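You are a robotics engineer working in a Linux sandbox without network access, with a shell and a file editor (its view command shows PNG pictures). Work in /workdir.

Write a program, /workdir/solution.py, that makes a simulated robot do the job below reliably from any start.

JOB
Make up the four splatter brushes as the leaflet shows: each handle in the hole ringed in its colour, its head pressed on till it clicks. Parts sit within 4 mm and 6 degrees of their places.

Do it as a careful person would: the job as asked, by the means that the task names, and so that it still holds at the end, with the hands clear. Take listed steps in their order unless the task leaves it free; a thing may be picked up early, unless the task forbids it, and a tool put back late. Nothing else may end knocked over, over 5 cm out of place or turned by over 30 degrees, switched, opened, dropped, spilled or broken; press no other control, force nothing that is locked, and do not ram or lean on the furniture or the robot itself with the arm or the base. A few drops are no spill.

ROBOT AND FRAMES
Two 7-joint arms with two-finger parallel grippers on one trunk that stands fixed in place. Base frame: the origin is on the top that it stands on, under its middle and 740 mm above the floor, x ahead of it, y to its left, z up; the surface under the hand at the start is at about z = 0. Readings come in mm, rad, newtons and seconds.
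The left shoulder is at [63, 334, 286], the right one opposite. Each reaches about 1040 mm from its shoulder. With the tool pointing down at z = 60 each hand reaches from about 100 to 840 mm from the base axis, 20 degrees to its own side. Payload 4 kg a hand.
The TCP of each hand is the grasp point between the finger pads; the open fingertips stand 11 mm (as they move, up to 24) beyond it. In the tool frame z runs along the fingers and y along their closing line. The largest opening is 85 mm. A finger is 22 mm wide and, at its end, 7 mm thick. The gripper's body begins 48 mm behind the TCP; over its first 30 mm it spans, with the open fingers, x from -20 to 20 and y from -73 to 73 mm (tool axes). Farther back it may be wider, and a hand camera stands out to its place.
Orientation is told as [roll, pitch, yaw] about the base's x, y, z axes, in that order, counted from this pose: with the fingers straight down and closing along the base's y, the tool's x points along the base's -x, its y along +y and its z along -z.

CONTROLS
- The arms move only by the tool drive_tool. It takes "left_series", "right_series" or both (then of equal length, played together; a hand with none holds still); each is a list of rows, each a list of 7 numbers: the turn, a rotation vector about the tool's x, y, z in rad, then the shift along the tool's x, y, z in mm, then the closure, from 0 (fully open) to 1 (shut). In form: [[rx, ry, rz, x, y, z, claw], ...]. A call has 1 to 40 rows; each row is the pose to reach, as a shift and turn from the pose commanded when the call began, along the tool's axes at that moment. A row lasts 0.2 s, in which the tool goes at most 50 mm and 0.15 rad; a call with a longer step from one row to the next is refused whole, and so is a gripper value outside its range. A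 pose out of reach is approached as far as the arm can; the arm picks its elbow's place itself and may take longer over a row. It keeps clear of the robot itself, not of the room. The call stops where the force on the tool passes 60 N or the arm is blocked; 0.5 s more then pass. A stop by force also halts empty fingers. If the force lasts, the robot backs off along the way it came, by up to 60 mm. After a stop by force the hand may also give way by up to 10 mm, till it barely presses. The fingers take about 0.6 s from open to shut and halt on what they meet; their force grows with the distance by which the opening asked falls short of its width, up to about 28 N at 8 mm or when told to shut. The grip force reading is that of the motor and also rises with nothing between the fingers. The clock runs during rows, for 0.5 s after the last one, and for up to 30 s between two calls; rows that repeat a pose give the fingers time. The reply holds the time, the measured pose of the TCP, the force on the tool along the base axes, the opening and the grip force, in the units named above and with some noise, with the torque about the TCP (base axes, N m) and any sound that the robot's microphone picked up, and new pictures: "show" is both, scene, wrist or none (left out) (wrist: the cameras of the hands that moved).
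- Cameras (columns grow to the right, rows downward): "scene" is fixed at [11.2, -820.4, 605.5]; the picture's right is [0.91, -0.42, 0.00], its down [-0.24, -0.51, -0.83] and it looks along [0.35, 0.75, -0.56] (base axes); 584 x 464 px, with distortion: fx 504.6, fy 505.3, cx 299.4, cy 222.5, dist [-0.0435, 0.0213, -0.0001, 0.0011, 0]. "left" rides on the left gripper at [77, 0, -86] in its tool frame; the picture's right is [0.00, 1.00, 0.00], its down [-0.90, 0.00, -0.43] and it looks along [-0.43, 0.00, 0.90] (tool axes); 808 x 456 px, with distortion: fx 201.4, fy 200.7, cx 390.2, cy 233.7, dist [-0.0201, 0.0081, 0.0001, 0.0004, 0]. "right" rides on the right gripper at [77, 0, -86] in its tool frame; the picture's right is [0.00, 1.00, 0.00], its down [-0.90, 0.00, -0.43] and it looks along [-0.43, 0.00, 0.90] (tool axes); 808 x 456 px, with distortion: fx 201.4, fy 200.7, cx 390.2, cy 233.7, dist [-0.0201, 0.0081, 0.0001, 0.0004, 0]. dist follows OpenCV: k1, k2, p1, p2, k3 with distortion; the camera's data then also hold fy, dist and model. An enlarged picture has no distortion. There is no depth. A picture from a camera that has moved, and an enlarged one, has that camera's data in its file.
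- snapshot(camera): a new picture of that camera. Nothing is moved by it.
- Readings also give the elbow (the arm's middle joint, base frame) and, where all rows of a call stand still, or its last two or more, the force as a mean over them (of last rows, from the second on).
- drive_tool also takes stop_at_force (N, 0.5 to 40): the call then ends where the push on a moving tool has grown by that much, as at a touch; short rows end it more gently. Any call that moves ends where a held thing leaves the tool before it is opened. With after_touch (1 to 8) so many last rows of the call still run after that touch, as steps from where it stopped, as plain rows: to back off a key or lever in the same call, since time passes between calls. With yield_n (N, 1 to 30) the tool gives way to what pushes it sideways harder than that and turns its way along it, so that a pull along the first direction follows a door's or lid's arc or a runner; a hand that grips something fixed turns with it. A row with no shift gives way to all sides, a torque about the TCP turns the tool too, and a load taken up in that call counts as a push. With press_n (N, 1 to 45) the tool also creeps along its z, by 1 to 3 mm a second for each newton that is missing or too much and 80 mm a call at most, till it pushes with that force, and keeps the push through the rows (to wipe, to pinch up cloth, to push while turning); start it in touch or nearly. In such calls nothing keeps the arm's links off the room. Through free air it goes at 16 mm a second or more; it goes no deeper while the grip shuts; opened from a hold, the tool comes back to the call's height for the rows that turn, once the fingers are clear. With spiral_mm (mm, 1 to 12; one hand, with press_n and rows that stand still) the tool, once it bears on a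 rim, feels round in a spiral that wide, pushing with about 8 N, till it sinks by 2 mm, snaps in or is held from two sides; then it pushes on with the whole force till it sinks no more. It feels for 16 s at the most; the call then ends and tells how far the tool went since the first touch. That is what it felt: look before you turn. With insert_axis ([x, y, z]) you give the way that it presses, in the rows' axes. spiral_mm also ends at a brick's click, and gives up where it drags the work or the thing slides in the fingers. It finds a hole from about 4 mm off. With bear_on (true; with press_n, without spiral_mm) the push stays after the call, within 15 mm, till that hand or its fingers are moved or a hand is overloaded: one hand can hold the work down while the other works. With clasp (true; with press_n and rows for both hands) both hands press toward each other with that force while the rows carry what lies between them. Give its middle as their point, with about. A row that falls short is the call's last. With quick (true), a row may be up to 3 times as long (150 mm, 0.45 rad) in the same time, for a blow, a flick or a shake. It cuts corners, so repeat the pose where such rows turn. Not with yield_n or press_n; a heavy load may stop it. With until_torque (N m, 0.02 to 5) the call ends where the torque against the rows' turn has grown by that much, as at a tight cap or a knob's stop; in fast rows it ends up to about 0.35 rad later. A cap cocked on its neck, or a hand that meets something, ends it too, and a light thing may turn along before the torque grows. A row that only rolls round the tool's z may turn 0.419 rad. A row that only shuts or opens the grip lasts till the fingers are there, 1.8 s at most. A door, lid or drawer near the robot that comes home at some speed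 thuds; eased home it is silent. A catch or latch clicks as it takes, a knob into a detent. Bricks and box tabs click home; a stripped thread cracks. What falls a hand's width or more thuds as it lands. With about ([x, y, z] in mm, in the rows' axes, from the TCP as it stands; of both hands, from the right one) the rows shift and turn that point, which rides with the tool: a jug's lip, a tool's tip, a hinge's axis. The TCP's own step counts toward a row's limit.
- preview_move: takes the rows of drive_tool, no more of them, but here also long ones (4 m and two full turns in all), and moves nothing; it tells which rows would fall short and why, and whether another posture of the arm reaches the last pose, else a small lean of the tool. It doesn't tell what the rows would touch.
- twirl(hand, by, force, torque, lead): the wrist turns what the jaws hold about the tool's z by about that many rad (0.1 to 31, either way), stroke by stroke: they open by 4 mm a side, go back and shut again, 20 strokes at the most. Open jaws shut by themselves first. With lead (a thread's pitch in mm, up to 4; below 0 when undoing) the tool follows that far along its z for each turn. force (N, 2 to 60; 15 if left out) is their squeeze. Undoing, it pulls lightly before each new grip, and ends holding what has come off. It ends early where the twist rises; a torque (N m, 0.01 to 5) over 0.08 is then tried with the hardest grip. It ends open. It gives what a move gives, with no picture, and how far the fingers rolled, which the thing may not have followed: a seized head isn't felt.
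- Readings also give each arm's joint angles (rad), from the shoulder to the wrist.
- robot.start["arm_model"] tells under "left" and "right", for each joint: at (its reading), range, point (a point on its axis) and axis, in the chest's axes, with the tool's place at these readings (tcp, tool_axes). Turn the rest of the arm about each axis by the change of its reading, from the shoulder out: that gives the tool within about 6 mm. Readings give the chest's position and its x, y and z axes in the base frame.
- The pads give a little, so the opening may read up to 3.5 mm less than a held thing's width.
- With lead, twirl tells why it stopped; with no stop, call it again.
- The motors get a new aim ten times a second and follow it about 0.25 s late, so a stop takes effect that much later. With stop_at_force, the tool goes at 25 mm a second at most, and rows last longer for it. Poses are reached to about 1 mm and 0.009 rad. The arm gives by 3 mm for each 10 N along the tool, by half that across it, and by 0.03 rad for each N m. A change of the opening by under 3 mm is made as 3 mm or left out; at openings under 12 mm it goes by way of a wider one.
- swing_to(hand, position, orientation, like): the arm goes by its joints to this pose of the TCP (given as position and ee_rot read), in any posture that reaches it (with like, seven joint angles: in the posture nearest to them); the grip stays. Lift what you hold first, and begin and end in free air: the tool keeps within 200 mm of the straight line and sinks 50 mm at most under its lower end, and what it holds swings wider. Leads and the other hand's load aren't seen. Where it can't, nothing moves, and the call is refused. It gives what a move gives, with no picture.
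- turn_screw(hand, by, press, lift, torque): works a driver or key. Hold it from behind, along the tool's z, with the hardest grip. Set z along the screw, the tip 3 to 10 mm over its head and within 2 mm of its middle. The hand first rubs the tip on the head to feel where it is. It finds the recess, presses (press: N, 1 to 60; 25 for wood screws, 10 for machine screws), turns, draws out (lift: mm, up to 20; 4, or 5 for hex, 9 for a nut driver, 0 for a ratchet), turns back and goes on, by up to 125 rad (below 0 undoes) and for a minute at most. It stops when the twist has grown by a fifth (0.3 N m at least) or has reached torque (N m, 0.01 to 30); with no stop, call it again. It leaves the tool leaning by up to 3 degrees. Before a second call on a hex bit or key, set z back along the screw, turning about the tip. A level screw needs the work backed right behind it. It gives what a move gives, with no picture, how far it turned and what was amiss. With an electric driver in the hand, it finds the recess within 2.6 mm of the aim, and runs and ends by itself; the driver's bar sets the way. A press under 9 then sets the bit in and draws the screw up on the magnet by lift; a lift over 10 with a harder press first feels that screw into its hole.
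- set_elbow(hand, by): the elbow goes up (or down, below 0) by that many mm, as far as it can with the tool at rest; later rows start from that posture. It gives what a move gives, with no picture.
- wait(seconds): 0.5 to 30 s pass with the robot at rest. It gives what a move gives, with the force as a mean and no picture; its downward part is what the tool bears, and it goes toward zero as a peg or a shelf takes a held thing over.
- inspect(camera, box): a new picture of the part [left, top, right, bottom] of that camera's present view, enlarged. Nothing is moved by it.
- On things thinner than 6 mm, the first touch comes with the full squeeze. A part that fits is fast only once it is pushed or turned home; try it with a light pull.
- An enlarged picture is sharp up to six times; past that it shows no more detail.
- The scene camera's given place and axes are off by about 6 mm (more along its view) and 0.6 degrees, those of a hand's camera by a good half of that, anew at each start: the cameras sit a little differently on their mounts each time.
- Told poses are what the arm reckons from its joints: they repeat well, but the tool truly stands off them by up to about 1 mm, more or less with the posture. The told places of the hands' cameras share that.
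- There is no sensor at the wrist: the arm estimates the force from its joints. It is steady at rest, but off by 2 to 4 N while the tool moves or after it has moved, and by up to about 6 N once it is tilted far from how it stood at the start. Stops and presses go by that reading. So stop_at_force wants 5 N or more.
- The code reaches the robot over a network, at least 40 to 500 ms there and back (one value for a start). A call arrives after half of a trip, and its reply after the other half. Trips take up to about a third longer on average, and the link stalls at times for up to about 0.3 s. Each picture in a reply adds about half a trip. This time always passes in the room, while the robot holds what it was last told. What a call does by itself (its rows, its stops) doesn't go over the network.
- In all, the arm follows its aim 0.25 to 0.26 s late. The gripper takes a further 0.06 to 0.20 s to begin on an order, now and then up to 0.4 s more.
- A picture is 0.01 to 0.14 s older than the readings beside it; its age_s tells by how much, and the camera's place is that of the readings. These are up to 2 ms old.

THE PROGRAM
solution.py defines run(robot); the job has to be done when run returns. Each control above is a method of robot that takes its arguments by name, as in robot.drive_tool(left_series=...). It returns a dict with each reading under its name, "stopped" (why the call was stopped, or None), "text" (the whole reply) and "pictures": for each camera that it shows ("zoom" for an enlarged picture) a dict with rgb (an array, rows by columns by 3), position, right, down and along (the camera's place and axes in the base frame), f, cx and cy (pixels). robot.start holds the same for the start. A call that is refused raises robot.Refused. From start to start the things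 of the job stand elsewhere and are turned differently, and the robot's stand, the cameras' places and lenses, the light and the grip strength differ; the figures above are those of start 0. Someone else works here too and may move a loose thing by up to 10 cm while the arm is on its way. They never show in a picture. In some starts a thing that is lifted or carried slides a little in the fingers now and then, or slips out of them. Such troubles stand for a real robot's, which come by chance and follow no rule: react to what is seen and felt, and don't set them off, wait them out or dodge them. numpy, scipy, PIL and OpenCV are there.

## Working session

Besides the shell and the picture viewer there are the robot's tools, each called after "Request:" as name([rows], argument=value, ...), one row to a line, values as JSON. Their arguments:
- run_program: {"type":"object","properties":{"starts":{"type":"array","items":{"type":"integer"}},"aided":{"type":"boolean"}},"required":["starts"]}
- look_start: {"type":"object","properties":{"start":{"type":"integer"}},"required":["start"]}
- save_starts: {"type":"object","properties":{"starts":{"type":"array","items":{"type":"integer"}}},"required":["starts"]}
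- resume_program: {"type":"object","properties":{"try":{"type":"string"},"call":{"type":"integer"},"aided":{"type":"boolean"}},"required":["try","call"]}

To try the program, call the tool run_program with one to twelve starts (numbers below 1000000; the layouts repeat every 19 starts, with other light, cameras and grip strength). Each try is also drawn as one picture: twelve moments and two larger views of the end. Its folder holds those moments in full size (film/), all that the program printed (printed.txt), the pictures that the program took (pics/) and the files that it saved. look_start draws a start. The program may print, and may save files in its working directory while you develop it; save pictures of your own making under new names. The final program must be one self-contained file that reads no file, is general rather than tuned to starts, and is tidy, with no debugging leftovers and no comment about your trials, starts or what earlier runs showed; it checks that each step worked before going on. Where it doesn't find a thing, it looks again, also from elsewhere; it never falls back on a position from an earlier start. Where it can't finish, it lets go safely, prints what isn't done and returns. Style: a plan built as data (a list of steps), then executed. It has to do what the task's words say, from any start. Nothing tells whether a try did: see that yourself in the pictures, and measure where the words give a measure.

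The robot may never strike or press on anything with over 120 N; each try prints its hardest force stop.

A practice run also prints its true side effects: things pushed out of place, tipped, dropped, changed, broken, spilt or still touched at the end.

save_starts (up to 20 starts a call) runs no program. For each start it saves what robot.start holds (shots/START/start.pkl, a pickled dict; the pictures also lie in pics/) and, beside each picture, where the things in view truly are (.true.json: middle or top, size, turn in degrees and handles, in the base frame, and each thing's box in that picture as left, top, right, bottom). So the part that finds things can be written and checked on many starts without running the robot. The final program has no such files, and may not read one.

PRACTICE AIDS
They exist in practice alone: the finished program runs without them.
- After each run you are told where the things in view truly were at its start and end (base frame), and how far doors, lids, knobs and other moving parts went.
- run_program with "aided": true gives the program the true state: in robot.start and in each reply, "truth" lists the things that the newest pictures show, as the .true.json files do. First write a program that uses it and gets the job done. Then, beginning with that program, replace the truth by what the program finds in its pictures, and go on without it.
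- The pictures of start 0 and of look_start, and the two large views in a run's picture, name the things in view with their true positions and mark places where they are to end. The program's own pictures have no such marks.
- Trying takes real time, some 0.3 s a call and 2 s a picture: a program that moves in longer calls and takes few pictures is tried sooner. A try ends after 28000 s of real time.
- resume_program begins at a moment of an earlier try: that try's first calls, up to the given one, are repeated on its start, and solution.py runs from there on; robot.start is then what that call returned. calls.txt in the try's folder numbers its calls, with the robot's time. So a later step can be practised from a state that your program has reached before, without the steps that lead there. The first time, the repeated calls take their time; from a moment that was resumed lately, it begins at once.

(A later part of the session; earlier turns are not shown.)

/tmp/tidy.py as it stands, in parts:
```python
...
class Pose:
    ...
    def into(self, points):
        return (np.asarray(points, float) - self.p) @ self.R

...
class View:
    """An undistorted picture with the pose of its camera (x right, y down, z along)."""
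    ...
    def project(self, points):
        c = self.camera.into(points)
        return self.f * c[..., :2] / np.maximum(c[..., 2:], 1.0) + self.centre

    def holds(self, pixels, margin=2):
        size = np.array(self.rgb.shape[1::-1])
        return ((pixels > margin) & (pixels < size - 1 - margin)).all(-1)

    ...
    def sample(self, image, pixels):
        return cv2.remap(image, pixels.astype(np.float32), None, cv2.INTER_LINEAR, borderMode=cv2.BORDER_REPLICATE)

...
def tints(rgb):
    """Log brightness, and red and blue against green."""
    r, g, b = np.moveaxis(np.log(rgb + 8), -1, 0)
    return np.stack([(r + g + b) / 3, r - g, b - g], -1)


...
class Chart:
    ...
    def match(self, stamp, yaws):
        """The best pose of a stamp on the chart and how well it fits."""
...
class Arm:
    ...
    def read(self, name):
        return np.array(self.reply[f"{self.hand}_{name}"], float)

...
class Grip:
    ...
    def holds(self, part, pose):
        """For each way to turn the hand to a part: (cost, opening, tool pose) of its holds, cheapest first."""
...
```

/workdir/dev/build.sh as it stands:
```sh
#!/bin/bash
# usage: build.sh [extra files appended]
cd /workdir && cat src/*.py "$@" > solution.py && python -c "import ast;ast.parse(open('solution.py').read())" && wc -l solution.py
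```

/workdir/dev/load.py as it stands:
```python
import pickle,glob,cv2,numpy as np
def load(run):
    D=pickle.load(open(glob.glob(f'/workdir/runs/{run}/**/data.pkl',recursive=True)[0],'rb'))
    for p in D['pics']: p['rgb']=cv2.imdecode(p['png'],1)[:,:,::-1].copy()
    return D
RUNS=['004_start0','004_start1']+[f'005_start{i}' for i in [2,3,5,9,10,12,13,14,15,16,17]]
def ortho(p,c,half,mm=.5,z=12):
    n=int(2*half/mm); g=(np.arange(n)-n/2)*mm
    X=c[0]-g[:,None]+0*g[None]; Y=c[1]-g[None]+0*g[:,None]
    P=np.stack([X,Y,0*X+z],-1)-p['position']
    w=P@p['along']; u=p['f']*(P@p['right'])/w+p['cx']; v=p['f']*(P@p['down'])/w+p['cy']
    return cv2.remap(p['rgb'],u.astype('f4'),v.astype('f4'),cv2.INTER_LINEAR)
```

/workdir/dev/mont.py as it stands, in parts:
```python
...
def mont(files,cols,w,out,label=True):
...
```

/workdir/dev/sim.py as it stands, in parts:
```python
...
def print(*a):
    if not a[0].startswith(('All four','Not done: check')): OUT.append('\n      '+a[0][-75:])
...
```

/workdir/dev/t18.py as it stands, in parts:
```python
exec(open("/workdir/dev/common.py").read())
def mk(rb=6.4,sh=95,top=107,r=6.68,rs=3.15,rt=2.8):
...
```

```bash
cd /workdir && cat > /tmp/land.py <<'P'
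import glob,re,pickle,numpy as np,os
np.set_printoptions(precision=0,suppress=True,linewidth=200)
for f in sorted(glob.glob('/workdir/runs/0*/log.txt')):
    run=f.split('/')[-2]
    L=open(f).read().split('\n')
    if any('FAULT' in l for l in L) or not any('left the tool' in l for l in L): continue
    try: D=pickle.load(open(f.replace('log.txt','data.pkl'),'rb'))
    except Exception as e: print(run,'no data'); continue
    cur=None
    for l in L:
        m=re.match(r'\[(\d+) p\d+ (\d+)s\] (\w+) (\w+) .*at \[([^\]]*)\]',l)
        if m and m[3]=='shut': cur=[m[4],np.array(m[5].split(),float),int(m[1]),None]
        if m and m[3]=='gauge' and cur: cur[3]=np.array(m[5].split(),float)
        s=re.match(r'\s+STOPPED (\d+) (\w+) (.*)left the tool',l)
        if s and cur:
            n=int(s[1]); before=[p for p in D['pics'] if p['n']<=n][-1]['truth'].get(cur[0])
            land=None
            for p in D['pics']:
                if p['n']>n and cur[0] in p['truth'] and (before is None or p['truth'][cur[0]]['centre']!=before['centre']): land=p['truth'][cur[0]]; break
            ref=cur[1] if cur[3] is None else cur[3]
            print(run,cur[0],s[2],'call+%d'%(n-cur[2]),'picked',cur[1],'gauged',cur[3],'landed',land and np.array(land['centre']),land and land['tilt'],'dist',land and round(np.linalg.norm((land['centre']-ref)[:2])))
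            cur=None
P
python /tmp/land.py; ls runs | tail -80 | tr '\n' ' '; df -h /workdir | tail -1
```

```text
030_start3 flat swing_to call+2 picked [406. -64.   9.] gauged None landed [ 454. -167.   15.] 99 dist 114
030_start3 flat drive_tool call+1 picked [ 454. -167.   15.] gauged None landed [ 455. -168.   15.] 99 dist 1
030_start3 flat swing_to call+2 picked [ 512. -318.   28.] gauged None landed [ 532. -230.   28.] 0 dist 90
030_start3 fan swing_to call+2 picked [ 513. -401.   27.] gauged None landed [ 534. -290.    7.] 96 dist 113
034_start1 flat swing_to call+2 picked [ 430. -331.   27.] gauged None landed [ 438. -356.    7.] 99 dist 26
034_start1 flat drive_tool call+1 picked [ 437. -355.    7.] gauged None landed [ 483. -270.    9.] 89 dist 96
034_start1 stencil swing_to call+2 picked [ 251. -232.   17.] gauged None landed [ 295. -152.   17.] 89 dist 91
034_start1 stencil swing_to call+4 picked [358. -26.   9.] gauged None landed [ 497. -217.   11.] 93 dist 236
034_start10 round drive_tool call+1 picked [371. -91.   7.] gauged None landed [ 365. -101.    7.] 99 dist 12
034_start2 flat swing_to call+3 picked [ 384. -228.   14.] gauged None landed [ 544. -305.    7.] 99 dist 178
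034_start2 flat drive_tool call+1 picked [ 544. -306.    7.] gauged None landed [ 548. -310.    7.] 99 dist 6
034_start7 flat drive_tool call+1 picked [ 354. -213.    9.] gauged None landed [ 351. -213.    8.] 93 dist 4
034_start7 flat drive_tool call+1 picked [ 351. -213.    8.] gauged None landed [ 345. -210.    8.] 95 dist 7
036_start58 flat swing_to call+4 picked [198. -87.  10.] gauged None landed [ 450. -280.    7.] 99 dist 318
036_start58 flat swing_to call+3 picked [ 450. -280.    7.] gauged None landed [ 282. -422.    7.] 99 dist 220
036_start58 fan swing_to call+3 picked [ 425. -333.    7.] gauged None landed [ 478. -418.   28.] 0 dist 100
036_start58 fan swing_to call+4 picked [ 478. -419.   27.] gauged None landed [358.  -1.  28.] 0 dist 435
036_start58 round drive_tool call+1 picked [ 414. -215.    6.] gauged None landed [ 414. -216.    7.] 99 dist 1
036_start62 fan drive_tool call+1 picked [ 425. -330.   13.] gauged None landed [ 431. -329.    8.] 92 dist 6
036_start62 fan drive_tool call+1 picked [ 503. -422.    7.] gauged None landed [ 497. -423.    7.] 96 dist 6
036_start65 stencil swing_to call+2 picked [ 433. -172.    9.] gauged None landed [ 444. -331.    9.] 89 dist 159
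037_start70 flat drive_tool call+1 picked [ 466. -496.   29.] gauged None landed [ 222. -194.  161.] 0 dist 388
037_start70 stencil swing_to call+2 picked [ 289. -402.   17.] gauged None landed [ 375. -481.    9.] 91 dist 116
037_start73 fan swing_to call+3 picked [ 380. -272.   15.] gauged None landed [ 477. -480.    7.] 96 dist 230
037_start75 stencil drive_tool call+1 picked [ 245. -310.    9.] gauged None landed [ 261. -270.    9.] 91 dist 43
037_start75 fan drive_tool call+1 picked [ 489. -294.   12.] gauged None landed [ 479. -289.   16.] 90 dist 12
044_start118 stencil swing_to call+2 picked [ 448. -494.   25.] gauged None landed [ 484. -341.    9.] 90 dist 157
044_start118 fan swing_to call+3 picked [ 437. -314.   15.] gauged None landed [ 574. -453.    7.] 96 dist 195
044_start118 fan swing_to call+4 picked [ 574. -453.    8.] gauged None landed [ 574. -407.    7.] 96 dist 46
044_start118 fan swing_to call+3 picked [ 575. -407.    8.] gauged None landed [ 529. -480.    7.] 96 dist 86
052_start302 stencil swing_to call+3 picked [ 413. -438.   16.] gauged None landed [ 480. -434.    9.] 91 dist 67
052_start302 stencil swing_to call+3 picked [ 411. -530.   26.] gauged None landed [ 456. -183.    9.] 91 dist 350
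052_start303 fan drive_tool call+1 picked [250.  56.   8.] gauged None landed [254.  62.   7.] 96 dist 7
052_start304 fan drive_tool call+5 picked [ 496. -367.   13.] gauged [ 485. -530.   60.] landed [ 481. -520.    7.] 96 dist 11
052_start306 flat swing_to call+2 picked [ 503. -314.   29.] gauged None landed [439. -58.  28.] 0 dist 264
052_start306 flat drive_tool call+15 picked [439. -58.  27.] gauged [382.   9. 176.] landed [382.   9. 147.] 0 dist 1
052_start306 fan drive_tool call+6 picked [ 316. -173.   15.] gauged None landed [342. 100.   7.] 96 dist 274
057_start315 flat drive_tool call+1 picked [ 466. -530.   29.] gauged None landed [401. -99. 193.] 1 dist 436
057_start315 stencil swing_to call+2 picked [251.  10.  26.] gauged None landed [295. -41.   9.] 89 dist 68
057_start315 fan swing_to call+2 picked [ 332. -366.   15.] gauged None landed [ 434. -477.    7.] 96 dist 151
057_start317 fan swing_to call+2 picked [ 487. -456.   27.] gauged None landed [ 481. -418.   28.] 0 dist 38
057_start318 stencil swing_to call+3 picked [ 466. -512.   26.] gauged None landed [ 476. -491.   26.] 0 dist 23
057_start319 fan swing_to call+3 picked [ 280. -296.   10.] gauged None landed [ 519. -203.    8.] 92 dist 257
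057_start320 flat swing_to call+2 picked [ 466. -512.   28.] gauged None landed [ 493. -218.   28.] 0 dist 295
057_start320 fan swing_to call+3 picked [ 380. -274.   15.] gauged None landed [ 317. -309.   15.] 96 dist 73
057_start320 round swing_to call+3 picked [ 520. -379.    7.] gauged None landed [ 522. -482.   30.] 0 dist 103
057_start321 round swing_to call+3 picked [ 484. -530.   30.] gauged None landed [ 246. -242.    7.] 98 dist 374
057_start322 fan swing_to call+2 picked [ 490. -294.   12.] gauged None landed [ 504. -171.    7.] 96 dist 124
057_start322 fan drive_tool call+1 picked [ 468. -104.    8.] gauged None landed [468. -80.   7.] 96 dist 24
057_start322 fan drive_tool call+7 picked [469. -80.   8.] gauged [ 574. -332.   79.] landed [ 553. -360.    7.] 96 dist 35
060_start336 fan drive_tool call+7 picked [ 319. -349.   15.] gauged [ 466. -404.   75.] landed [ 451. -365.    7.] 96 dist 41
060_start336 fan drive_tool call+1 picked [ 538. -442.   27.] gauged None landed [ 537. -443.   28.] 0 dist 2
060_start336 fan swing_to call+3 picked [ 537. -444.   28.] gauged None landed [ 532. -280.    8.] 96 dist 164
060_start337 fan drive_tool call+1 picked [ 323. -224.   12.] gauged None landed [ 341. -163.    7.] 96 dist 63
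060_start340 fan drive_tool call+1 picked [ 433. -278.    7.] gauged None landed [ 434. -276.    7.] 96 dist 2
060_start341 fan swing_to call+2 picked [ 489. -294.   11.] gauged None landed [ 509. -302.    7.] 96 dist 21
060_start341 fan drive_tool call+4 picked [ 509. -302.    8.] gauged None landed [ 590. -490.    7.] 96 dist 205
060_start341 round drive_tool call+1 picked [ 464. -115.    7.] gauged None landed [ 475. -124.    7.] 98 dist 14
063_start336 fan drive_tool call+1 picked [ 465. -369.   27.] gauged None landed [ 464. -368.   28.] 0 dist 1
063_start336 fan drive_tool call+1 picked [ 464. -368.   27.] gauged None landed [ 464. -368.   28.] 0 dist 1
064_start344 stencil drive_tool call+8 picked [ 520. -295.    9.] gauged [ 519. -296.   76.] landed [ 524. -256.    9.] 89 dist 40
064_start344 fan drive_tool call+1 picked [448. 138.  28.] gauged None landed [445. 136.  28.] 0 dist 4
064_start347 stencil swing_to call+3 picked [ 319. -271.   16.] gauged None landed [290. -11.  16.] 106 dist 261
064_start347 fan swing_to call+3 picked [ 522. -403.   26.] gauged None landed [ 380. -301.   15.] 97 dist 175
064_start347 fan swing_to call+5 picked [ 521. -404.   26.] gauged None landed [375. -84.  28.] 0 dist 352
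064_start351 stencil drive_tool call+1 picked [ 188. -181.   14.] gauged None landed [ 211. -216.   17.] 92 dist 42
064_start351 stencil drive_tool call+6 picked [ 486. -350.    9.] gauged None landed [ 479. -343.    9.] 89 dist 10
064_start351 stencil drive_tool call+5 picked [ 395. -404.    9.] gauged None landed [ 417. -456.    9.] 91 dist 57
048_start210 049_start210 050_start210 051_start210 051_start70 052_start300 052_start301 052_start302 052_start303 052_start304 052_start305 052_start306 052_start307 052_start308 052_start309 053_start307 054_start307 055_start310 055_start311 056_start311 056_start312 056_start313 056_start314 057_start315 057_start316 057_start317 057_start318 057_start319 057_start320 057_start321 057_start322 057_start323 057_start324 057_start325 057_start326 058_start319 058_start327 058_start328 059_start328 059_start329 059_start330 060_start331 060_start332 060_start333 060_start334 060_start335 060_start336 060_start337 060_start338 060_start339 060_start340 060_start341 060_start342 061_start336 062_start336 063_start336 064_start343 064_start344 064_start345 064_start346 064_start347 064_start348 064_start349 064_start350 064_start351 064_start352 064_start353 064_start354 065_start400 065_start401 065_start402 065_start403 065_start404 065_start405 065_start406 065_start407 065_start408 065_start409 065_start410 065_start411 /dev/vda        252G   18G   64G  22% /
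```

```bash
cd /workdir && cat > /tmp/stop.py <<'P'

VERBOSE = True
_search = search_heads
def search_heads(cell, *a, **k):
    if cell.troubles: raise SystemError("stop here")
    return _search(cell, *a, **k)
P
bash dev/build.sh dev/trace.py /tmp/stop.py
```

```text
1949 solution.py
```

Request:
run_program(starts=[411], aided=true)

```text
start 411: the program ran to its end; ended at 1539 s after 578 calls; force stops 0; side effects: none; picture: runs/066_start411/film.png
truly, at the start (base frame, mm): brush stand middle [285.0, -12.0, 26.0], turned -11.0 degrees; red brush handle middle [320.0, 262.0, 25.0], turned 148.0 degrees; blue brush handle middle [232.0, 317.0, 25.0], turned 148.0 degrees; black brush handle middle [364.0, 235.0, 25.0], turned 148.0 degrees; yellow brush handle middle [276.0, 290.0, 25.0], turned 148.0 degrees; flat brush head middle [405.0, -271.0, 15.0], turned 89.0 degrees; stencil brush head middle [313.0, -224.0, 17.0], turned -152.0 degrees; fan brush head middle [321.0, -306.0, 16.0], turned -62.0 degrees; round brush head middle [238.0, -292.0, 11.0], turned 154.0 degrees; brush leaflet middle [592.0, -88.0, 133.0], turned -87.0 degrees; brush head board middle [338.0, -279.0, 9.0], turned -78.0 degrees; handle board middle [298.0, 276.0, 13.0], turned -122.0 degrees
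truly, at the end (base frame, mm): brush stand middle [285.0, -12.0, 26.0], turned -11.0 degrees; red brush handle middle [197.0, 5.0, 74.0], turned -153.0 degrees; blue brush handle middle [256.0, -6.0, 74.0], turned -157.0 degrees; black brush handle middle [314.0, -17.0, 74.0], turned -131.0 degrees; yellow brush handle middle [373.0, -28.0, 74.0], turned -106.0 degrees; flat brush head middle [197.0, 5.0, 143.0], turned -11.0 degrees; stencil brush head middle [256.0, -6.0, 141.0], turned 93.0 degrees; fan brush head middle [314.0, -17.0, 143.0], turned 170.0 degrees; round brush head middle [373.0, -29.0, 145.0], turned 165.0 degrees
[578] All four brushes are made up.
[578] END 578 calls 151 pics 1538.5 s; cpu 150
```

```bash
cd /workdir && cp old/final_v2.py solution.py && ls runs/065_start411/pics | sort -n | sed -n 120,175p | tr '\n' ' '; cat runs/065_start411/pics/$(ls runs/065_start411/pics | sort -n | grep json | sed -n 70p); grep -n "flat" -A0 runs/066_start411/log.txt | cut -c1-200; sed -n '/shut flat/,/mount flat/p' runs/066_start411/log.txt | cut -c1-200
```

```text
264_zoom.png 267_zoom.json 267_zoom.png 269_zoom.json 269_zoom.png 271_zoom.json 271_zoom.png 273_zoom.json 273_zoom.png 275_zoom.json 275_zoom.png 278_zoom.json 278_zoom.png 280_zoom.json 280_zoom.png 282_zoom.json 282_zoom.png 284_zoom.json 284_zoom.png 286_zoom.json 286_zoom.png 289_zoom.json 289_zoom.png 291_zoom.json 291_zoom.png 294_zoom.json 294_zoom.png 301_zoom.json 301_zoom.png 311_zoom.json 311_zoom.png 313_zoom.json 313_zoom.png 315_zoom.json 315_zoom.png 320_zoom.json 320_zoom.png 333_zoom.json 333_zoom.png 337_zoom.json 337_zoom.png 339_zoom.json 339_zoom.png 345_zoom.json 345_zoom.png 347_zoom.json 347_zoom.png 349_zoom.json 349_zoom.png 353_zoom.json 353_zoom.png 355_zoom.json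 355_zoom.png 357_zoom.json 357_zoom.png 361_zoom.json {"position": [322.6, -241.4, 187.1], "right": [0.3733, 0.9277, 0.0012], "down": [0.8371, -0.3373, 0.4309], "along": [0.4001, -0.1599, -0.9025], "f": 849.1, "cx": 407.3, "cy": 241.1, "age_s": 0.034}179:[218 p61 574s] spot flat [ 0.38 -0.02  0.07 -0.22] at [ 404.9 -271.    14. ] tilt 101.0 yaw 89.1 err [-0.1 -0.  -1. ] true tilt 101 yaw 89.0
--
195:[242 p73 664s] spot flat [ 0.38 -0.    0.07 -0.27] at [ 404.9 -270.9   14. ] tilt 101.5 yaw 89.0 err [-0.1  0.1 -1. ] true tilt 101 yaw 89.0
--
198:[245 p74 679s] pregrasp flat [ 0.42 -1.    6.5  90.   -0.24 -0.03 -0.16] at [ 404.7 -270.9   14.1] tilt 101.5 yaw 89.4 err [-0.3  0.1 -0.9] true tilt 101 yaw 89.0
--
200:[247 p74 683s] shut flat [17.2  0.3 -1.2  2. ] at [ 404.7 -270.9   14.1] tilt 101.5 yaw 89.4 err [-0.3  0.1 -1.9] true tilt 101 yaw 92.0
--
204:[251 p75 696s] gauge flat [ 0.46 -1.3   0.2  -0.08 -0.58] at [ 449.2 -421.1   56.4] tilt 96.9 yaw -49.3 err [ 1.2  0.9 -1.6] true tilt 96 yaw -48.0
--
207:[253 p75 702s] down flat [-0.32  1.4   0.9   3.4 ] at [ 448.5 -421.8    5.9] tilt 96.5 yaw -49.4 err [ 1.5  1.2 -2.1] true tilt 96 yaw -48.0
--
214:[264 p78 726s] spot flat [ 0.35 -0.05  0.01 -0.22] at [ 443.6 -419.6    6.5] tilt 98.8 yaw -46.7 err [ 0.6  0.4 -0.5] true tilt 99 yaw -47.0
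--
218:[268 p79 745s] pregrasp flat [ 0.34 -1.    0.8  60.   -0.43  0.14 -0.14] at [ 443.5 -419.3    6.6] tilt 98.8 yaw -46.5 err [ 0.5  0.7 -0.4] true tilt 99 yaw -47.0
--
220:[270 p79 749s] shut flat [17.2 -1.4 -1.1  2.1] at [ 443.5 -419.3    6.6] tilt 98.8 yaw -46.5 err [ 0.5  0.7 -0.4] true tilt 97 yaw -45.0
--
225:[275 p80 766s] gauge flat [0.36 0.15 0.55 0.54 1.75] at [ 448.  -422.2   77.4] tilt 1.6 yaw 179.9 err [ 1.  -0.2 -1.6] true tilt 2 yaw -175.0
--
228:[277 p80 772s] down flat [-0.49  2.6  -0.1   2.2 ] at [ 448.  -422.    27.2] tilt 0.1 yaw -180.0 err [ 1.   0.  -0.8] true tilt 1 yaw -175.0
--
236:[289 p83 798s] upright flat 0.31 at [ 448.1 -422.4   27.2] tilt 0.0 yaw -168.1 err [ 0.1 -0.4 -0.8] true tilt 0 yaw -175.0
--
239:[292 p84 810s] pregrasp flat [ 0.29 -1.    0.    0.   -0.27  0.14  0.02] at [ 448.4 -422.5   27.3] tilt 0.0 yaw -168.3 err [ 0.4 -0.5 -0.7] true tilt 0 yaw -175.0
--
241:[294 p84 814s] shut flat [4.8 1.1 0.3 0.1] at [ 448.4 -422.5   27.3] tilt 0.0 yaw -168.3 err [ 0.4 -0.5 -0.7] true tilt 0 yaw -168.0
--
246:[299 p85 824s] gauge flat [ 0.35  0.59  0.36 -0.83  0.61] at [196.5   6.  192.2] tilt 0.7 yaw -11.0 err [-0.5  1.   0.2] true tilt 0 yaw -11.0
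--
249:[301 p86 826s] gauge flat [ 0.36  0.12  0.01 -0.22  0.05] at [195.8   5.4 175. ] tilt 0.2 yaw -11.1 err [-0.2  0.4 -0. ] true tilt 0 yaw -11.0
--
252:[302 p86 832s] mount flat [ 4.34  1.2  -1.4  -0.3 ] at [196.1   6.2 147.7] tilt 0.3 yaw -11.1 err [ 0.1  0.2 -0.3] true tilt 0 yaw -11.0
--
257:[306 p86 838s] press flat [ 1.   4.   4.8 -0.9  0.5 12.1] at [195.9   6.8 142.9] tilt 0.4 yaw -11.1 err [-0.1  0.8 -0.1] true tilt 0 yaw -11.0
--
264:[317 p89 863s] upright flat 0.31 at [197.    5.3 141.9] tilt 0.5 yaw -6.8 err [ 0.   0.3 -1.1] true tilt 0 yaw -11.0
--
485:[561 p144 1497s] upright flat 0.33 at [197.    5.4 142.1] tilt 0.2 yaw -16.8 err [ 0.   0.4 -0.9] true tilt 0 yaw -11.0
[247 p74 683s] shut flat [17.2  0.3 -1.2  2. ] at [ 404.7 -270.9   14.1] tilt 101.5 yaw 89.4 err [-0.3  0.1 -1.9] true tilt 101 yaw 92.0
   slide 248 [ 0.  0. 60.] left [-0.3 -0.2  0.2] [-0.29 -0.16 -0.06] [ 0.9  1.  -1.1]
   swing 249 right [ 459.59 -412.62  116.61] [-0.69  0.53 -0.58  1.97  0.32  0.66 -2.52] dq 0.06
   slide 250 [  0.09  -0.02 -39.89] left [-0.21  0.18 -0.19] [-0.01  0.02 -0.09] [ 0.6 -0.8  3. ]
[251 p75 696s] gauge flat [ 0.46 -1.3   0.2  -0.08 -0.58] at [ 449.2 -421.1   56.4] tilt 96.9 yaw -49.3 err [ 1.2  0.9 -1.6] true tilt 96 yaw -48.0
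   slide 252 [ -0.92  -0.69 -34.28] left [-0.22 -0.09 -0.28] [-0.18  0.04  0.01] [1.4 0.3 3.2]
   slide 253 [ -0.22  -0.09 -24.28] left [-0.32  0.01 -7.68] [-0.22  0.08  0.01] [1.4 0.9 3.4]
[253 p75 702s] down flat [-0.32  1.4   0.9   3.4 ] at [ 448.5 -421.8    5.9] tilt 96.5 yaw -49.4 err [ 1.5  1.2 -2.1] true tilt 96 yaw -48.0
   slide 254 [0. 0. 0.] left [0. 0. 0.] [0. 0. 0.] [1.7 1.  3.1]
   slide 256 [-3.64 -3.07 44.75] left [-0.44 -0.37 -0.45] [0.09 0.07 0.01] [ 0.2  0.8 -0.6]
   slide 257 [ 0.  0. 25.] left [0.  0.3 0. ] [0. 0. 0.] [ 0.9  0.6 -0.8]
   swing 259 right [ 457.55 -414.5    92.22] [-0.48  0.57 -0.38  1.94  0.32  0.7  -2.1 ] dq 0.06
   swing 261 right [ 457.59 -414.56   92.22] [-0.48  0.57 -0.38  1.94  0.32  0.7   0.  ] dq 0.01
   swing 263 right [ 457.62 -414.49   92.22] [-0.48  0.57 -0.38  1.94  0.32  0.7   2.1 ] dq 0.03
[264 p78 726s] spot flat [ 0.35 -0.05  0.01 -0.22] at [ 443.6 -419.6    6.5] tilt 98.8 yaw -46.7 err [ 0.6  0.4 -0.5] true tilt 99 yaw -47.0
   swing 265 right [ 385.3  -386.99   83.08] [-0.65  0.57 -0.18  2.08 -0.41  0.74  0.79] dq 0.00
   swing 266 right [ 423.97 -439.1   102.57] [-0.8   0.57  0.04  2.23 -1.15  0.78 -0.5 ] dq 0.03
   slide 267 [ -0.23  -0.2  -39.83] left [-0.13  0.1   0.07] [-0.11 -0.33  0.06] [-1.6  0.8  0.2]
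[268 p79 745s] pregrasp flat [ 0.34 -1.    0.8  60.   -0.43  0.14 -0.14] at [ 443.5 -419.3    6.6] tilt 98.8 yaw -46.5 err [ 0.5  0.7 -0.4] true tilt 99 yaw -47.0
   slide 269 [ 19.77  20.3  -34.9 ] left [ 0.27  0.3  -0.2 ] [-0.11 -0.33 -0.21] [-1.2 -1.2  2.1]
[270 p79 749s] shut flat [17.2 -1.4 -1.1  2.1] at [ 443.5 -419.3    6.6] tilt 98.8 yaw -46.5 err [ 0.5  0.7 -0.4] true tilt 97 yaw -45.0
   slide 271 [ 0.  0. 60.] left [ 0.7 -0.1  0.2] [0. 0. 0.] [-0.8 -1.3 -0.6]
   swing 272 right [ 470.03 -414.    106.39] [-0.85  0.79 -0.1   1.93 -0.94  1.04  1.07] dq 0.01
   swing 273 right [ 444.51 -442.67  114.41] [-0.96  0.96 -0.2   1.63 -0.64  1.35  2.6 ] dq 0.05
   slide 274 [  0.11   0.33 -39.99] left [ 0.31 -0.17  0.11] [ 0.13 -0.28  0.06] [ 0.8 -0.9  1.8]
[275 p80 766s] gauge flat [0.36 0.15 0.55 0.54 1.75] at [ 448.  -422.2   77.4] tilt 1.6 yaw 179.9 err [ 1.  -0.2 -1.6] true tilt 2 yaw -175.0
   slide 276 [ -0.03   0.11 -33.11] left [-0.03  0.01  0.49] [ 0.2   0.   -0.14] [ 3.  -0.2  0.6]
   slide 277 [ -0.03   0.01 -23.51] left [-0.03  0.01 -7.51] [ 0.14  0.01 -0.14] [ 2.6 -0.1  2.2]
[277 p80 772s] down flat [-0.49  2.6  -0.1   2.2 ] at [ 448.  -422.    27.2] tilt 0.1 yaw -180.0 err [ 1.   0.  -0.8] true tilt 1 yaw -175.0
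   slide 278 [0. 0. 0.] left [0.  0.1 0. ] [0. 0. 0.] [2.4 0.2 2.3]
   slide 280 [ -6.16 -37.78  23.66] left [-0.06  0.22  0.56] [ 0.06 -0.01  0.11] [ 2.2  1.5 -0.6]
   slide 281 [ 0.  0. 25.] left [ 0.1 -0.3  0.1] [-0.    0.   -0.11] [ 0.4  0.1 -1.7]
   swing 283 right [ 490.99 -499.38  122.43] [-0.61  0.61 -0.18  1.68 -0.09  0.9   1.96] dq 0.03
   swing 284 right [ 447.97 -422.07  109.96] [-0.41  0.5  -0.24  1.95  0.18  0.72  2.1 ] dq 0.01
   swing 286 right [ 447.93 -422.13  109.96] [-0.41  0.5  -0.24  1.95  0.18  0.72  0.  ] dq 0.02
   swing 288 right [ 447.9  -422.06  109.96] [-0.41  0.5  -0.24  1.95  0.18  0.72 -2.1 ] dq 0.02
[289 p83 798s] upright flat 0.31 at [ 448.1 -422.4   27.2] tilt 0.0 yaw -168.1 err [ 0.1 -0.4 -0.8] true tilt 0 yaw -175.0
   swing 290 right [ 448.09 -422.43  140.38] [-0.4   0.44 -0.22  1.91  0.13  0.81  0.31] dq 0.01
   slide 291 [ -0.21  -0.33 -40.32] left [ 0.09 -0.13  0.28] [-0.3   0.05 -0.29] [-0.1 -0.4  1.4]
[292 p84 810s] pregrasp flat [ 0.29 -1.    0.    0.   -0.27  0.14  0.02] at [ 448.4 -422.5   27.3] tilt 0.0 yaw -168.3 err [ 0.4 -0.5 -0.7] true tilt 0 yaw -175.0
   slide 293 [  0.39  -0.21 -44.7 ] left [ 0.49 -0.11  0.  ] [-0.3   0.05 -0.08] [ 0.6  0.7 -0.2]
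[294 p84 814s] shut flat [4.8 1.1 0.3 0.1] at [ 448.4 -422.5   27.3] tilt 0.0 yaw -168.3 err [ 0.4 -0.5 -0.7] true tilt 0 yaw -168.0
   slide 295 [ 0.  0. 60.] left [0.5 0.1 0.2] [0. 0. 0.] [ 0.9  1.  -2.1]
   swing 296 right [ 387.75 -141.79  176.75] [-0.06  0.46 -0.73  1.86  0.29  0.99  0.8 ] dq 0.02
   swing 297 right [196.96   5.64 261.59] [ 0.28  0.44 -1.26  1.79  0.44  1.24  1.29] dq 0.01
   slide 298 [  0.36   0.14 -41.81] left [-0.14  0.04 -0.11] [-0.09  0.13  0.05] [0.  0.3 1.3]
[299 p85 824s] gauge flat [ 0.35  0.59  0.36 -0.83  0.61] at [196.5   6.  192.2] tilt 0.7 yaw -11.0 err [-0.5  1.   0.2] true tilt 0 yaw -11.0
[299 p85 824s] spigot red [ 0.33 -0.44  0.2   0.01] at [196.7   5.7  73.9] tilt 0.7 yaw -55.9 err [-0.3  0.7 -0.1] true tilt 0 yaw -153.0
   slide 300 [  0.06  -0.51 -16.84] left [ 0.76 -0.11  0.56] [-0.09 -0.08  0.1 ] [ 0.2 -0.8  2.7]
[301 p86 826s] gauge flat [ 0.36  0.12  0.01 -0.22  0.05] at [195.8   5.4 175. ] tilt 0.2 yaw -11.1 err [-0.2  0.4 -0. ] true tilt 0 yaw -11.0
[301 p86 826s] spigot red [ 0.35 -0.9   0.2   0.02] at [195.9   5.7  74. ] tilt 0.5 yaw -55.9 err [-1.1  0.7 -0. ] true tilt 0 yaw -153.0
   slide 302 [ -0.04   0.04 -32.64] left [-0.24 -0.66 -5.34] [-0.33  0.03  0.14] [ 1.2 -1.4 -0.3]
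[302 p86 832s] mount flat [ 4.34  1.2  -1.4  -0.3 ] at [196.1   6.2 147.7] tilt 0.3 yaw -11.1 err [ 0.1  0.2 -0.3] true tilt 0 yaw -11.0
```

```bash
cd /workdir && python - <<'P'
import json,glob,numpy as np,cv2,re
fs=sorted(glob.glob('runs/065_start411/pics/*_zoom.json'),key=lambda f:int(re.findall(r'(\d+)_zoom',f)[0]))
calls=[l.split() for l in open('runs/065_start411/calls.txt') if 'inspect' in l]
print(len(fs),len(calls))
ims=[]
for f,c in zip(fs,calls):
    if 245<=int(c[0])<=300:
        j=json.load(open(f)); print(c[:2],f.split('/')[-1],j['position'],j['along'],j['f'])
        im=cv2.imread(f.replace('.json','.png')); im=cv2.resize(im,(430,243)); cv2.putText(im,c[0],(3,20),0,.7,(0,255,255),2); ims.append(im)
while len(ims)%3: ims.append(ims[0]*0)
cv2.imwrite('view/m.png',np.vstack([np.hstack(ims[i:i+3]) for i in range(0,len(ims),3)]))
P
```

```text
627 627
['245', '666.1'] 289_zoom.json [454.5, -223.3, 187.1] [-0.3396, -0.263, -0.9031] 849.1
['247', '673.2'] 291_zoom.json [403.9, -346.4, 186.9] [-0.0563, 0.4276, -0.9023] 849.1
['250', '688.4'] 294_zoom.json [493.3, -276.0, 149.3] [-0.5919, 0.0353, -0.8053] 881.8
['256', '705.4'] 301_zoom.json [393.0, -466.2, 154.1] [0.4046, 0.3267, -0.8542] 615.4
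['266', '722.4'] 311_zoom.json [427.2, -486.6, 178.7] [0.1568, 0.4006, -0.9027] 851.9
['268', '729.6'] 313_zoom.json [531.4, -404.1, 178.6] [-0.4251, -0.0667, -0.9027] 851.9
['270', '736.7'] 315_zoom.json [407.7, -355.7, 178.5] [0.2709, -0.3366, -0.9019] 849.1
['274', '754.4'] 320_zoom.json [340.0, -518.5, 81.3] [0.6444, 0.6312, -0.4318] 874.1
['287', '779.5'] 333_zoom.json [323.6, -379.3, 465.3] [0.4333, -0.0015, -0.9013] 340.8
['290', '795.9'] 337_zoom.json [253.2, -59.5, 505.0] [0.4355, -0.0001, -0.9002] 340.8
['292', '798.2'] 339_zoom.json [323.5, 154.7, 461.3] [0.4325, 0.2644, -0.862] 340.8
['298', '811.4'] 345_zoom.json [205.2, -622.2, 233.6] [-0.4203, 0.0973, -0.9022] 1057.7
['300', '818.4'] 347_zoom.json [77.4, -660.5, 233.2] [0.2963, 0.3132, -0.9023] 1057.7
```

View /workdir/view/m.png

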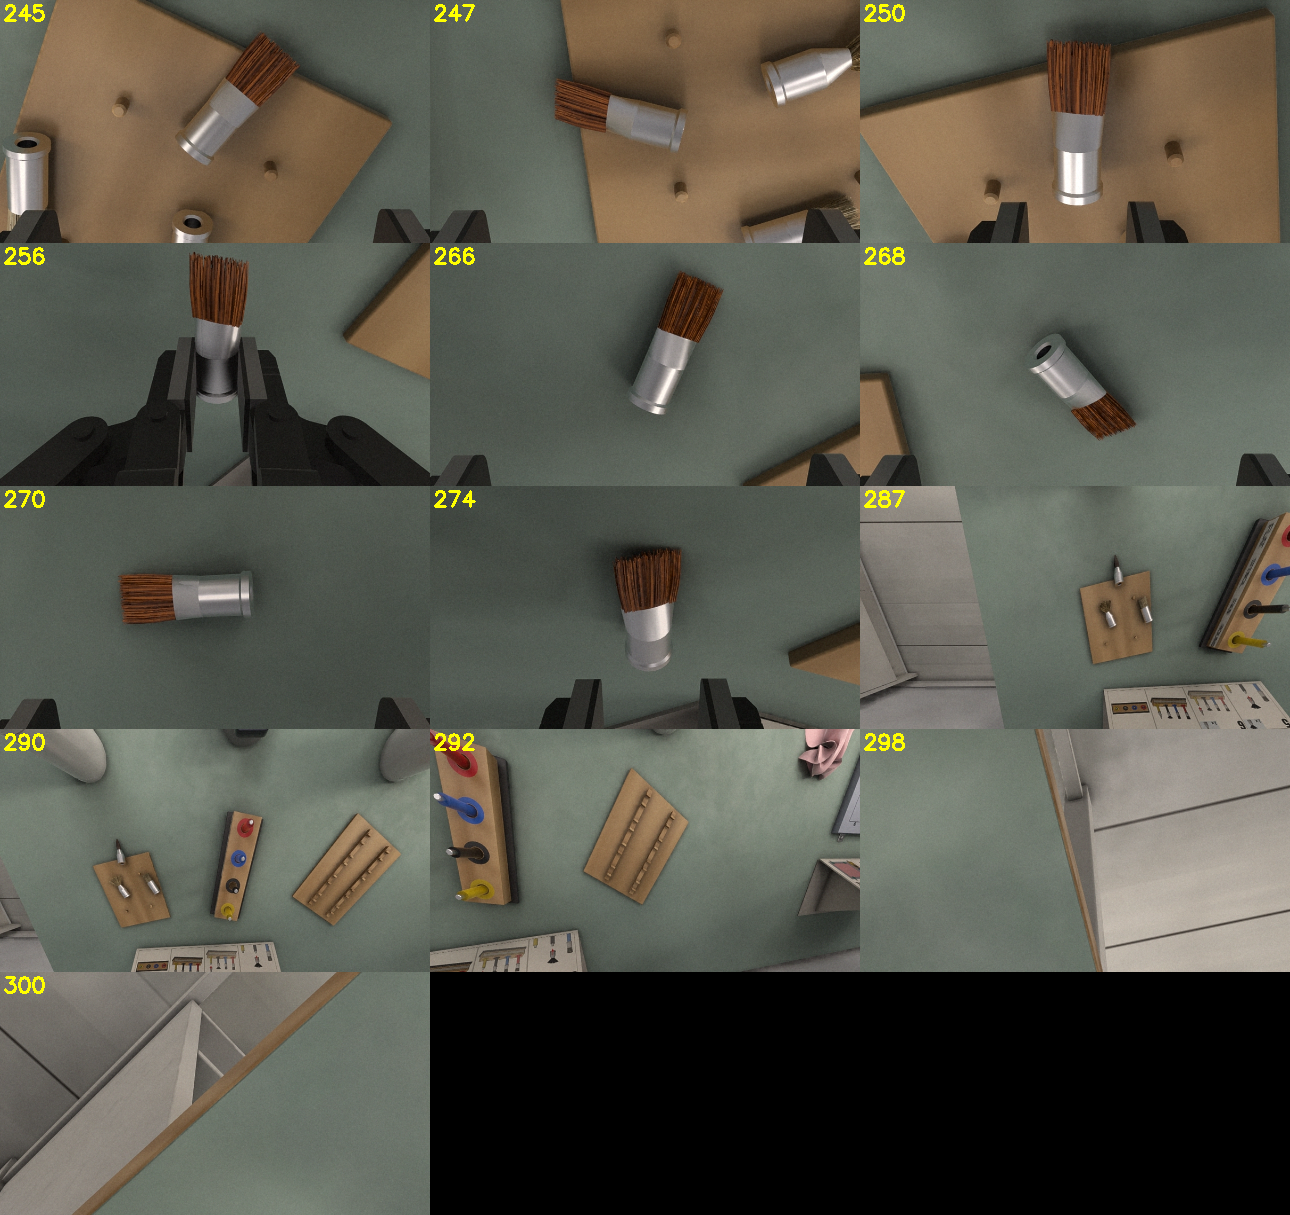

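```bash
cd /workdir && cat dev/common.py | head -40; cat > dev/t55.py <<'P'
exec(open("/workdir/dev/common.py").read())
import json,re
fs=sorted(glob.glob('/workdir/runs/065_start411/pics/*_zoom.json'),key=lambda f:int(re.findall(r'(\d+)_zoom',f)[0]))
xs,ys=np.arange(0,900,2.0),np.arange(-800,800,2.0)
grid=np.stack(np.meshgrid(xs,ys,[0.0],indexing='ij'),-1)[:,:,0]
seen=[];ims=[]
for f in fs:
    j=json.load(open(f))
    if j['f']>400 or any(np.linalg.norm(np.array(j['position'])-s)<15 for s in seen): continue
    seen.append(np.array(j['position']))
    rgb=cv2.imread(f.replace('.json','.png'))[:,:,::-1]
    v=View(dict(rgb=rgb,f=j['f'],cx=j['cx'],cy=j['cy']),Pose(np.array(j['position']),np.array([j['right'],j['down'],j['along']]).T),None,[])
    px=v.project(grid); im=(v.sample(v.rgb,px)*v.holds(px)[...,None]).astype('u1')[::-1,::-1,::-1].copy()
    cv2.circle(im,(int((800+476)/2),int((900-705)/2)),14,(0,0,255),1)
    cv2.putText(im,f.split('/')[-1][:4]+str(np.round(j['position'])),(3,20),0,.6,(0,255,255),2); ims.append(im)
print(len(ims))
mont(ims[:15],3,520,'/workdir/view/m.png')
P
OMP_NUM_THREADS=1 python dev/t55.py
```

```text
import sys,glob,time; sys.path.insert(0,'/workdir/dev')
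from load import *; from mont import mont
exec(''.join(open(f).read() for f in sorted(glob.glob('/workdir/src/*.py'))))
np.set_printoptions(precision=2,suppress=True,linewidth=170)
def rot_of(rpy): return Rotation.from_euler('xyz',rpy).as_matrix()@TOOL_DOWN
def told(p):
    tool=Pose(np.array(p['tcp']),rot_of(p['rpy']))
    return View(p,Pose(np.array(p['position']),Rotation.from_matrix(np.array([p['right'],p['down'],p['along']]).T).as_matrix()),tool)
def draw(view,shape,pose,col=(0,0,255),crop=None,im=None,usable=None):
    if im is None: im=view.rgb[:,:,::-1].astype('u1').copy()
    loc,_=shape.outline(pose.into(view.camera.p),1.0); P=pose.out(loc)
    P=P[view.shows(P)]
    for u in view.project(P): cv2.circle(im,(int(u[0]*16+.5),int(u[1]*16+.5)),14,col,-1,cv2.LINE_AA,4)
    if crop:
        c=view.project(pose.along(shape.length/2)); im=cv2.getRectSubPix(im,(crop,crop),(float(int(c[0])),float(int(c[1]))))
    return im
def load2(run):
    D=load(run)
    for p in D['pics']: p['view']=View(p,Pose(*p['camera']),Pose(*p['tool']),[b.at(Pose(*p['tool'])) for b in finger_blocks(p.get('w',85))])
    return D
def bgr(v): return v.rgb[:,:,::-1].astype('u1').copy()
RUNS2=sorted([f.split('/')[-1] for f in glob.glob('/workdir/runs/01[456]_start*')],key=lambda r:int(r.split('start')[1]))
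exec(open('/workdir/dev/dbg.py').read())
import gc
def loadc(r):
    gc.collect()
    D=load2(r); C={}
    for k in (0,1): C.update(pickle.load(open(f'/workdir/dev/cal{k}.pk','rb')))
    for p in D['pics']: p['view'].camera=p['view'].tool@Pose(*C[r,p['hand']][:2])
    D['mat']={h:Chart([p['view'] for p in D['pics'] if p['tag']=='survey' and p['hand']==h],np.arange(70,660,3.),np.arange(-620,560,3.)).mat for h in('left','right')}
    D['V']=lambda tag,hand=None:[p['view'] for p in D['pics'] if p['tag']==tag and hand in(None,p['hand'])]
    return D
26
```

View /workdir/view/m.png

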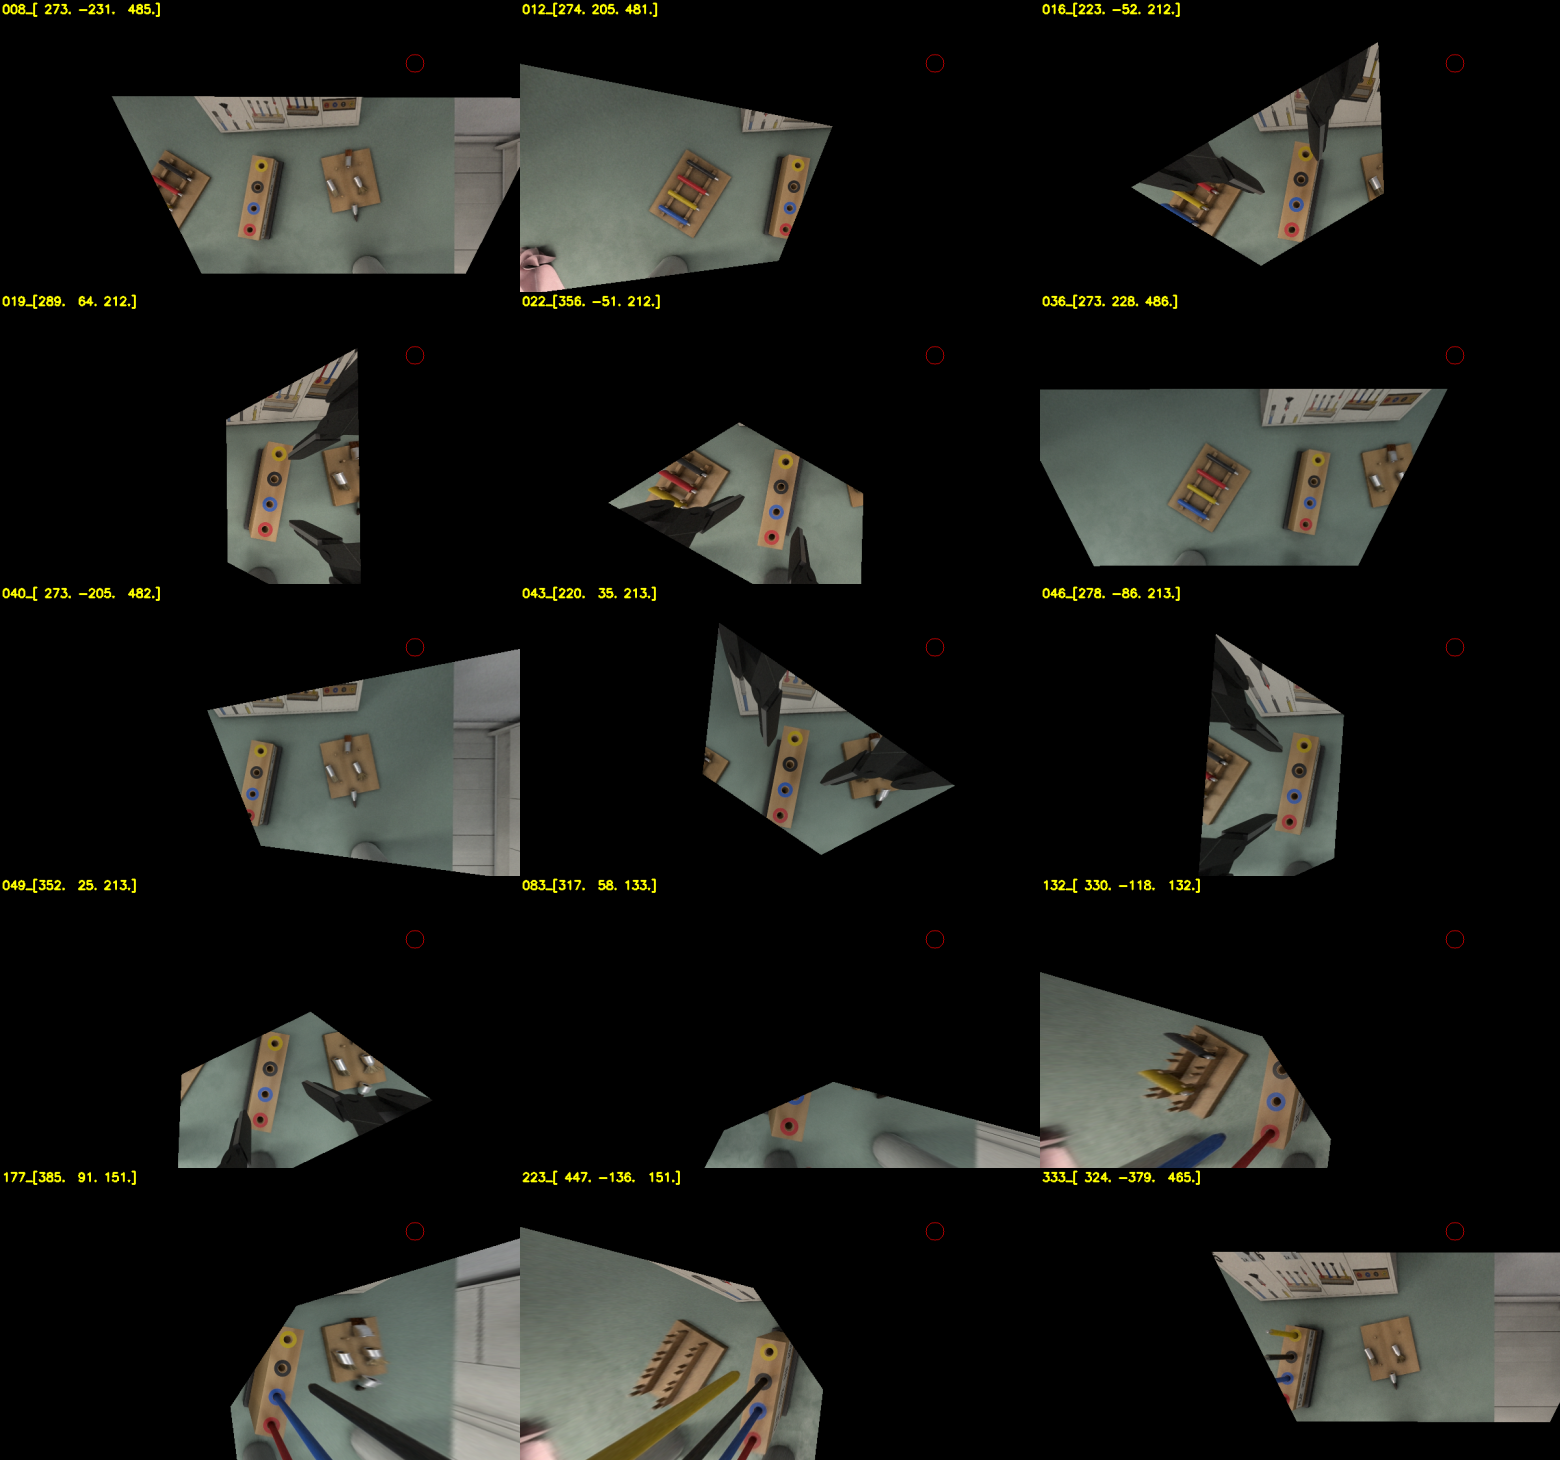

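```bash
cd /workdir && ls shots | tr '\n' ' '; cat > dev/t56.py <<'P'
exec(open("/workdir/dev/common.py").read())
import json
xs,ys=np.arange(380,900,2.0),np.arange(-760,700,2.0)
grid=np.stack(np.meshgrid(xs,ys,[0.0],indexing='ij'),-1)[:,:,0]
ims=[]
for s in range(19):
    S=pickle.load(open(f'/workdir/shots/{s}/start.pkl','rb'))
    T=json.load(open(glob.glob(f'/workdir/shots/{s}/pics/*scene.true.json')[0]))
    T=T if isinstance(T,list) else T.get('things',T)
    lf=[t for t in T if 'leaflet' in t['name']]
    tot=0;W=1e-6
    for h in ('left','right'):
        p=S['pictures'][h]
        K=np.array([[p['f'],0,p['cx']],[0,p.get('fy',p['f']),p['cy']],[0,0,1]])
        cam=Pose(np.array(p['position']),np.array([p['right'],p['down'],p['along']]).T)
        c=cam.into(grid); px,_=cv2.projectPoints(c.reshape(-1,3),np.zeros(3),np.zeros(3),K,np.array(p['dist'],float)); px=px.reshape(*grid.shape[:2],2).astype('f4')
        im=cv2.remap(np.array(p['rgb']),px,None,cv2.INTER_LINEAR).astype(float)
        t=tints(im); mat=(t[...,1]<np.median(t[...,1][im.sum(-1)>60])+0.04)&(t[...,1]<-0.04)&(im.sum(-1)>90)
        w=np.where(mat,1,0.001)*(im.sum(-1)>0); tot=tot+im*w[...,None]; W=W+w
    im=(tot/W[...,None]).astype('u1')[::-1,::-1,::-1].copy()
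    if lf:
        c=lf[0]['centre']; 
        for d,col in((100,(255,0,0)),(138,(0,0,255))):
            r=int((900-c[0]-d)/2); 
            for u in range(0,730,30): cv2.line(im,(u,r),(u+8,r),col,1)
    cv2.putText(im,f"{s} {lf and lf[0]['centre']} {lf and lf[0]['yaw']}",(3,250),0,.6,(0,255,255),2); ims.append(im)
mont(ims[:10],2,730,'/workdir/view/m.png'); mont(ims[10:],2,730,'/workdir/view/m2.png')
P
OMP_NUM_THREADS=1 python dev/t56.py
```

```text
0 1 10 100 101 102 103 104 105 106 107 108 109 11 110 111 112 113 114 115 116 117 118 12 13 14 15 16 17 18 19 2 29 3 38 4 48 5 6 7 8 9 
```

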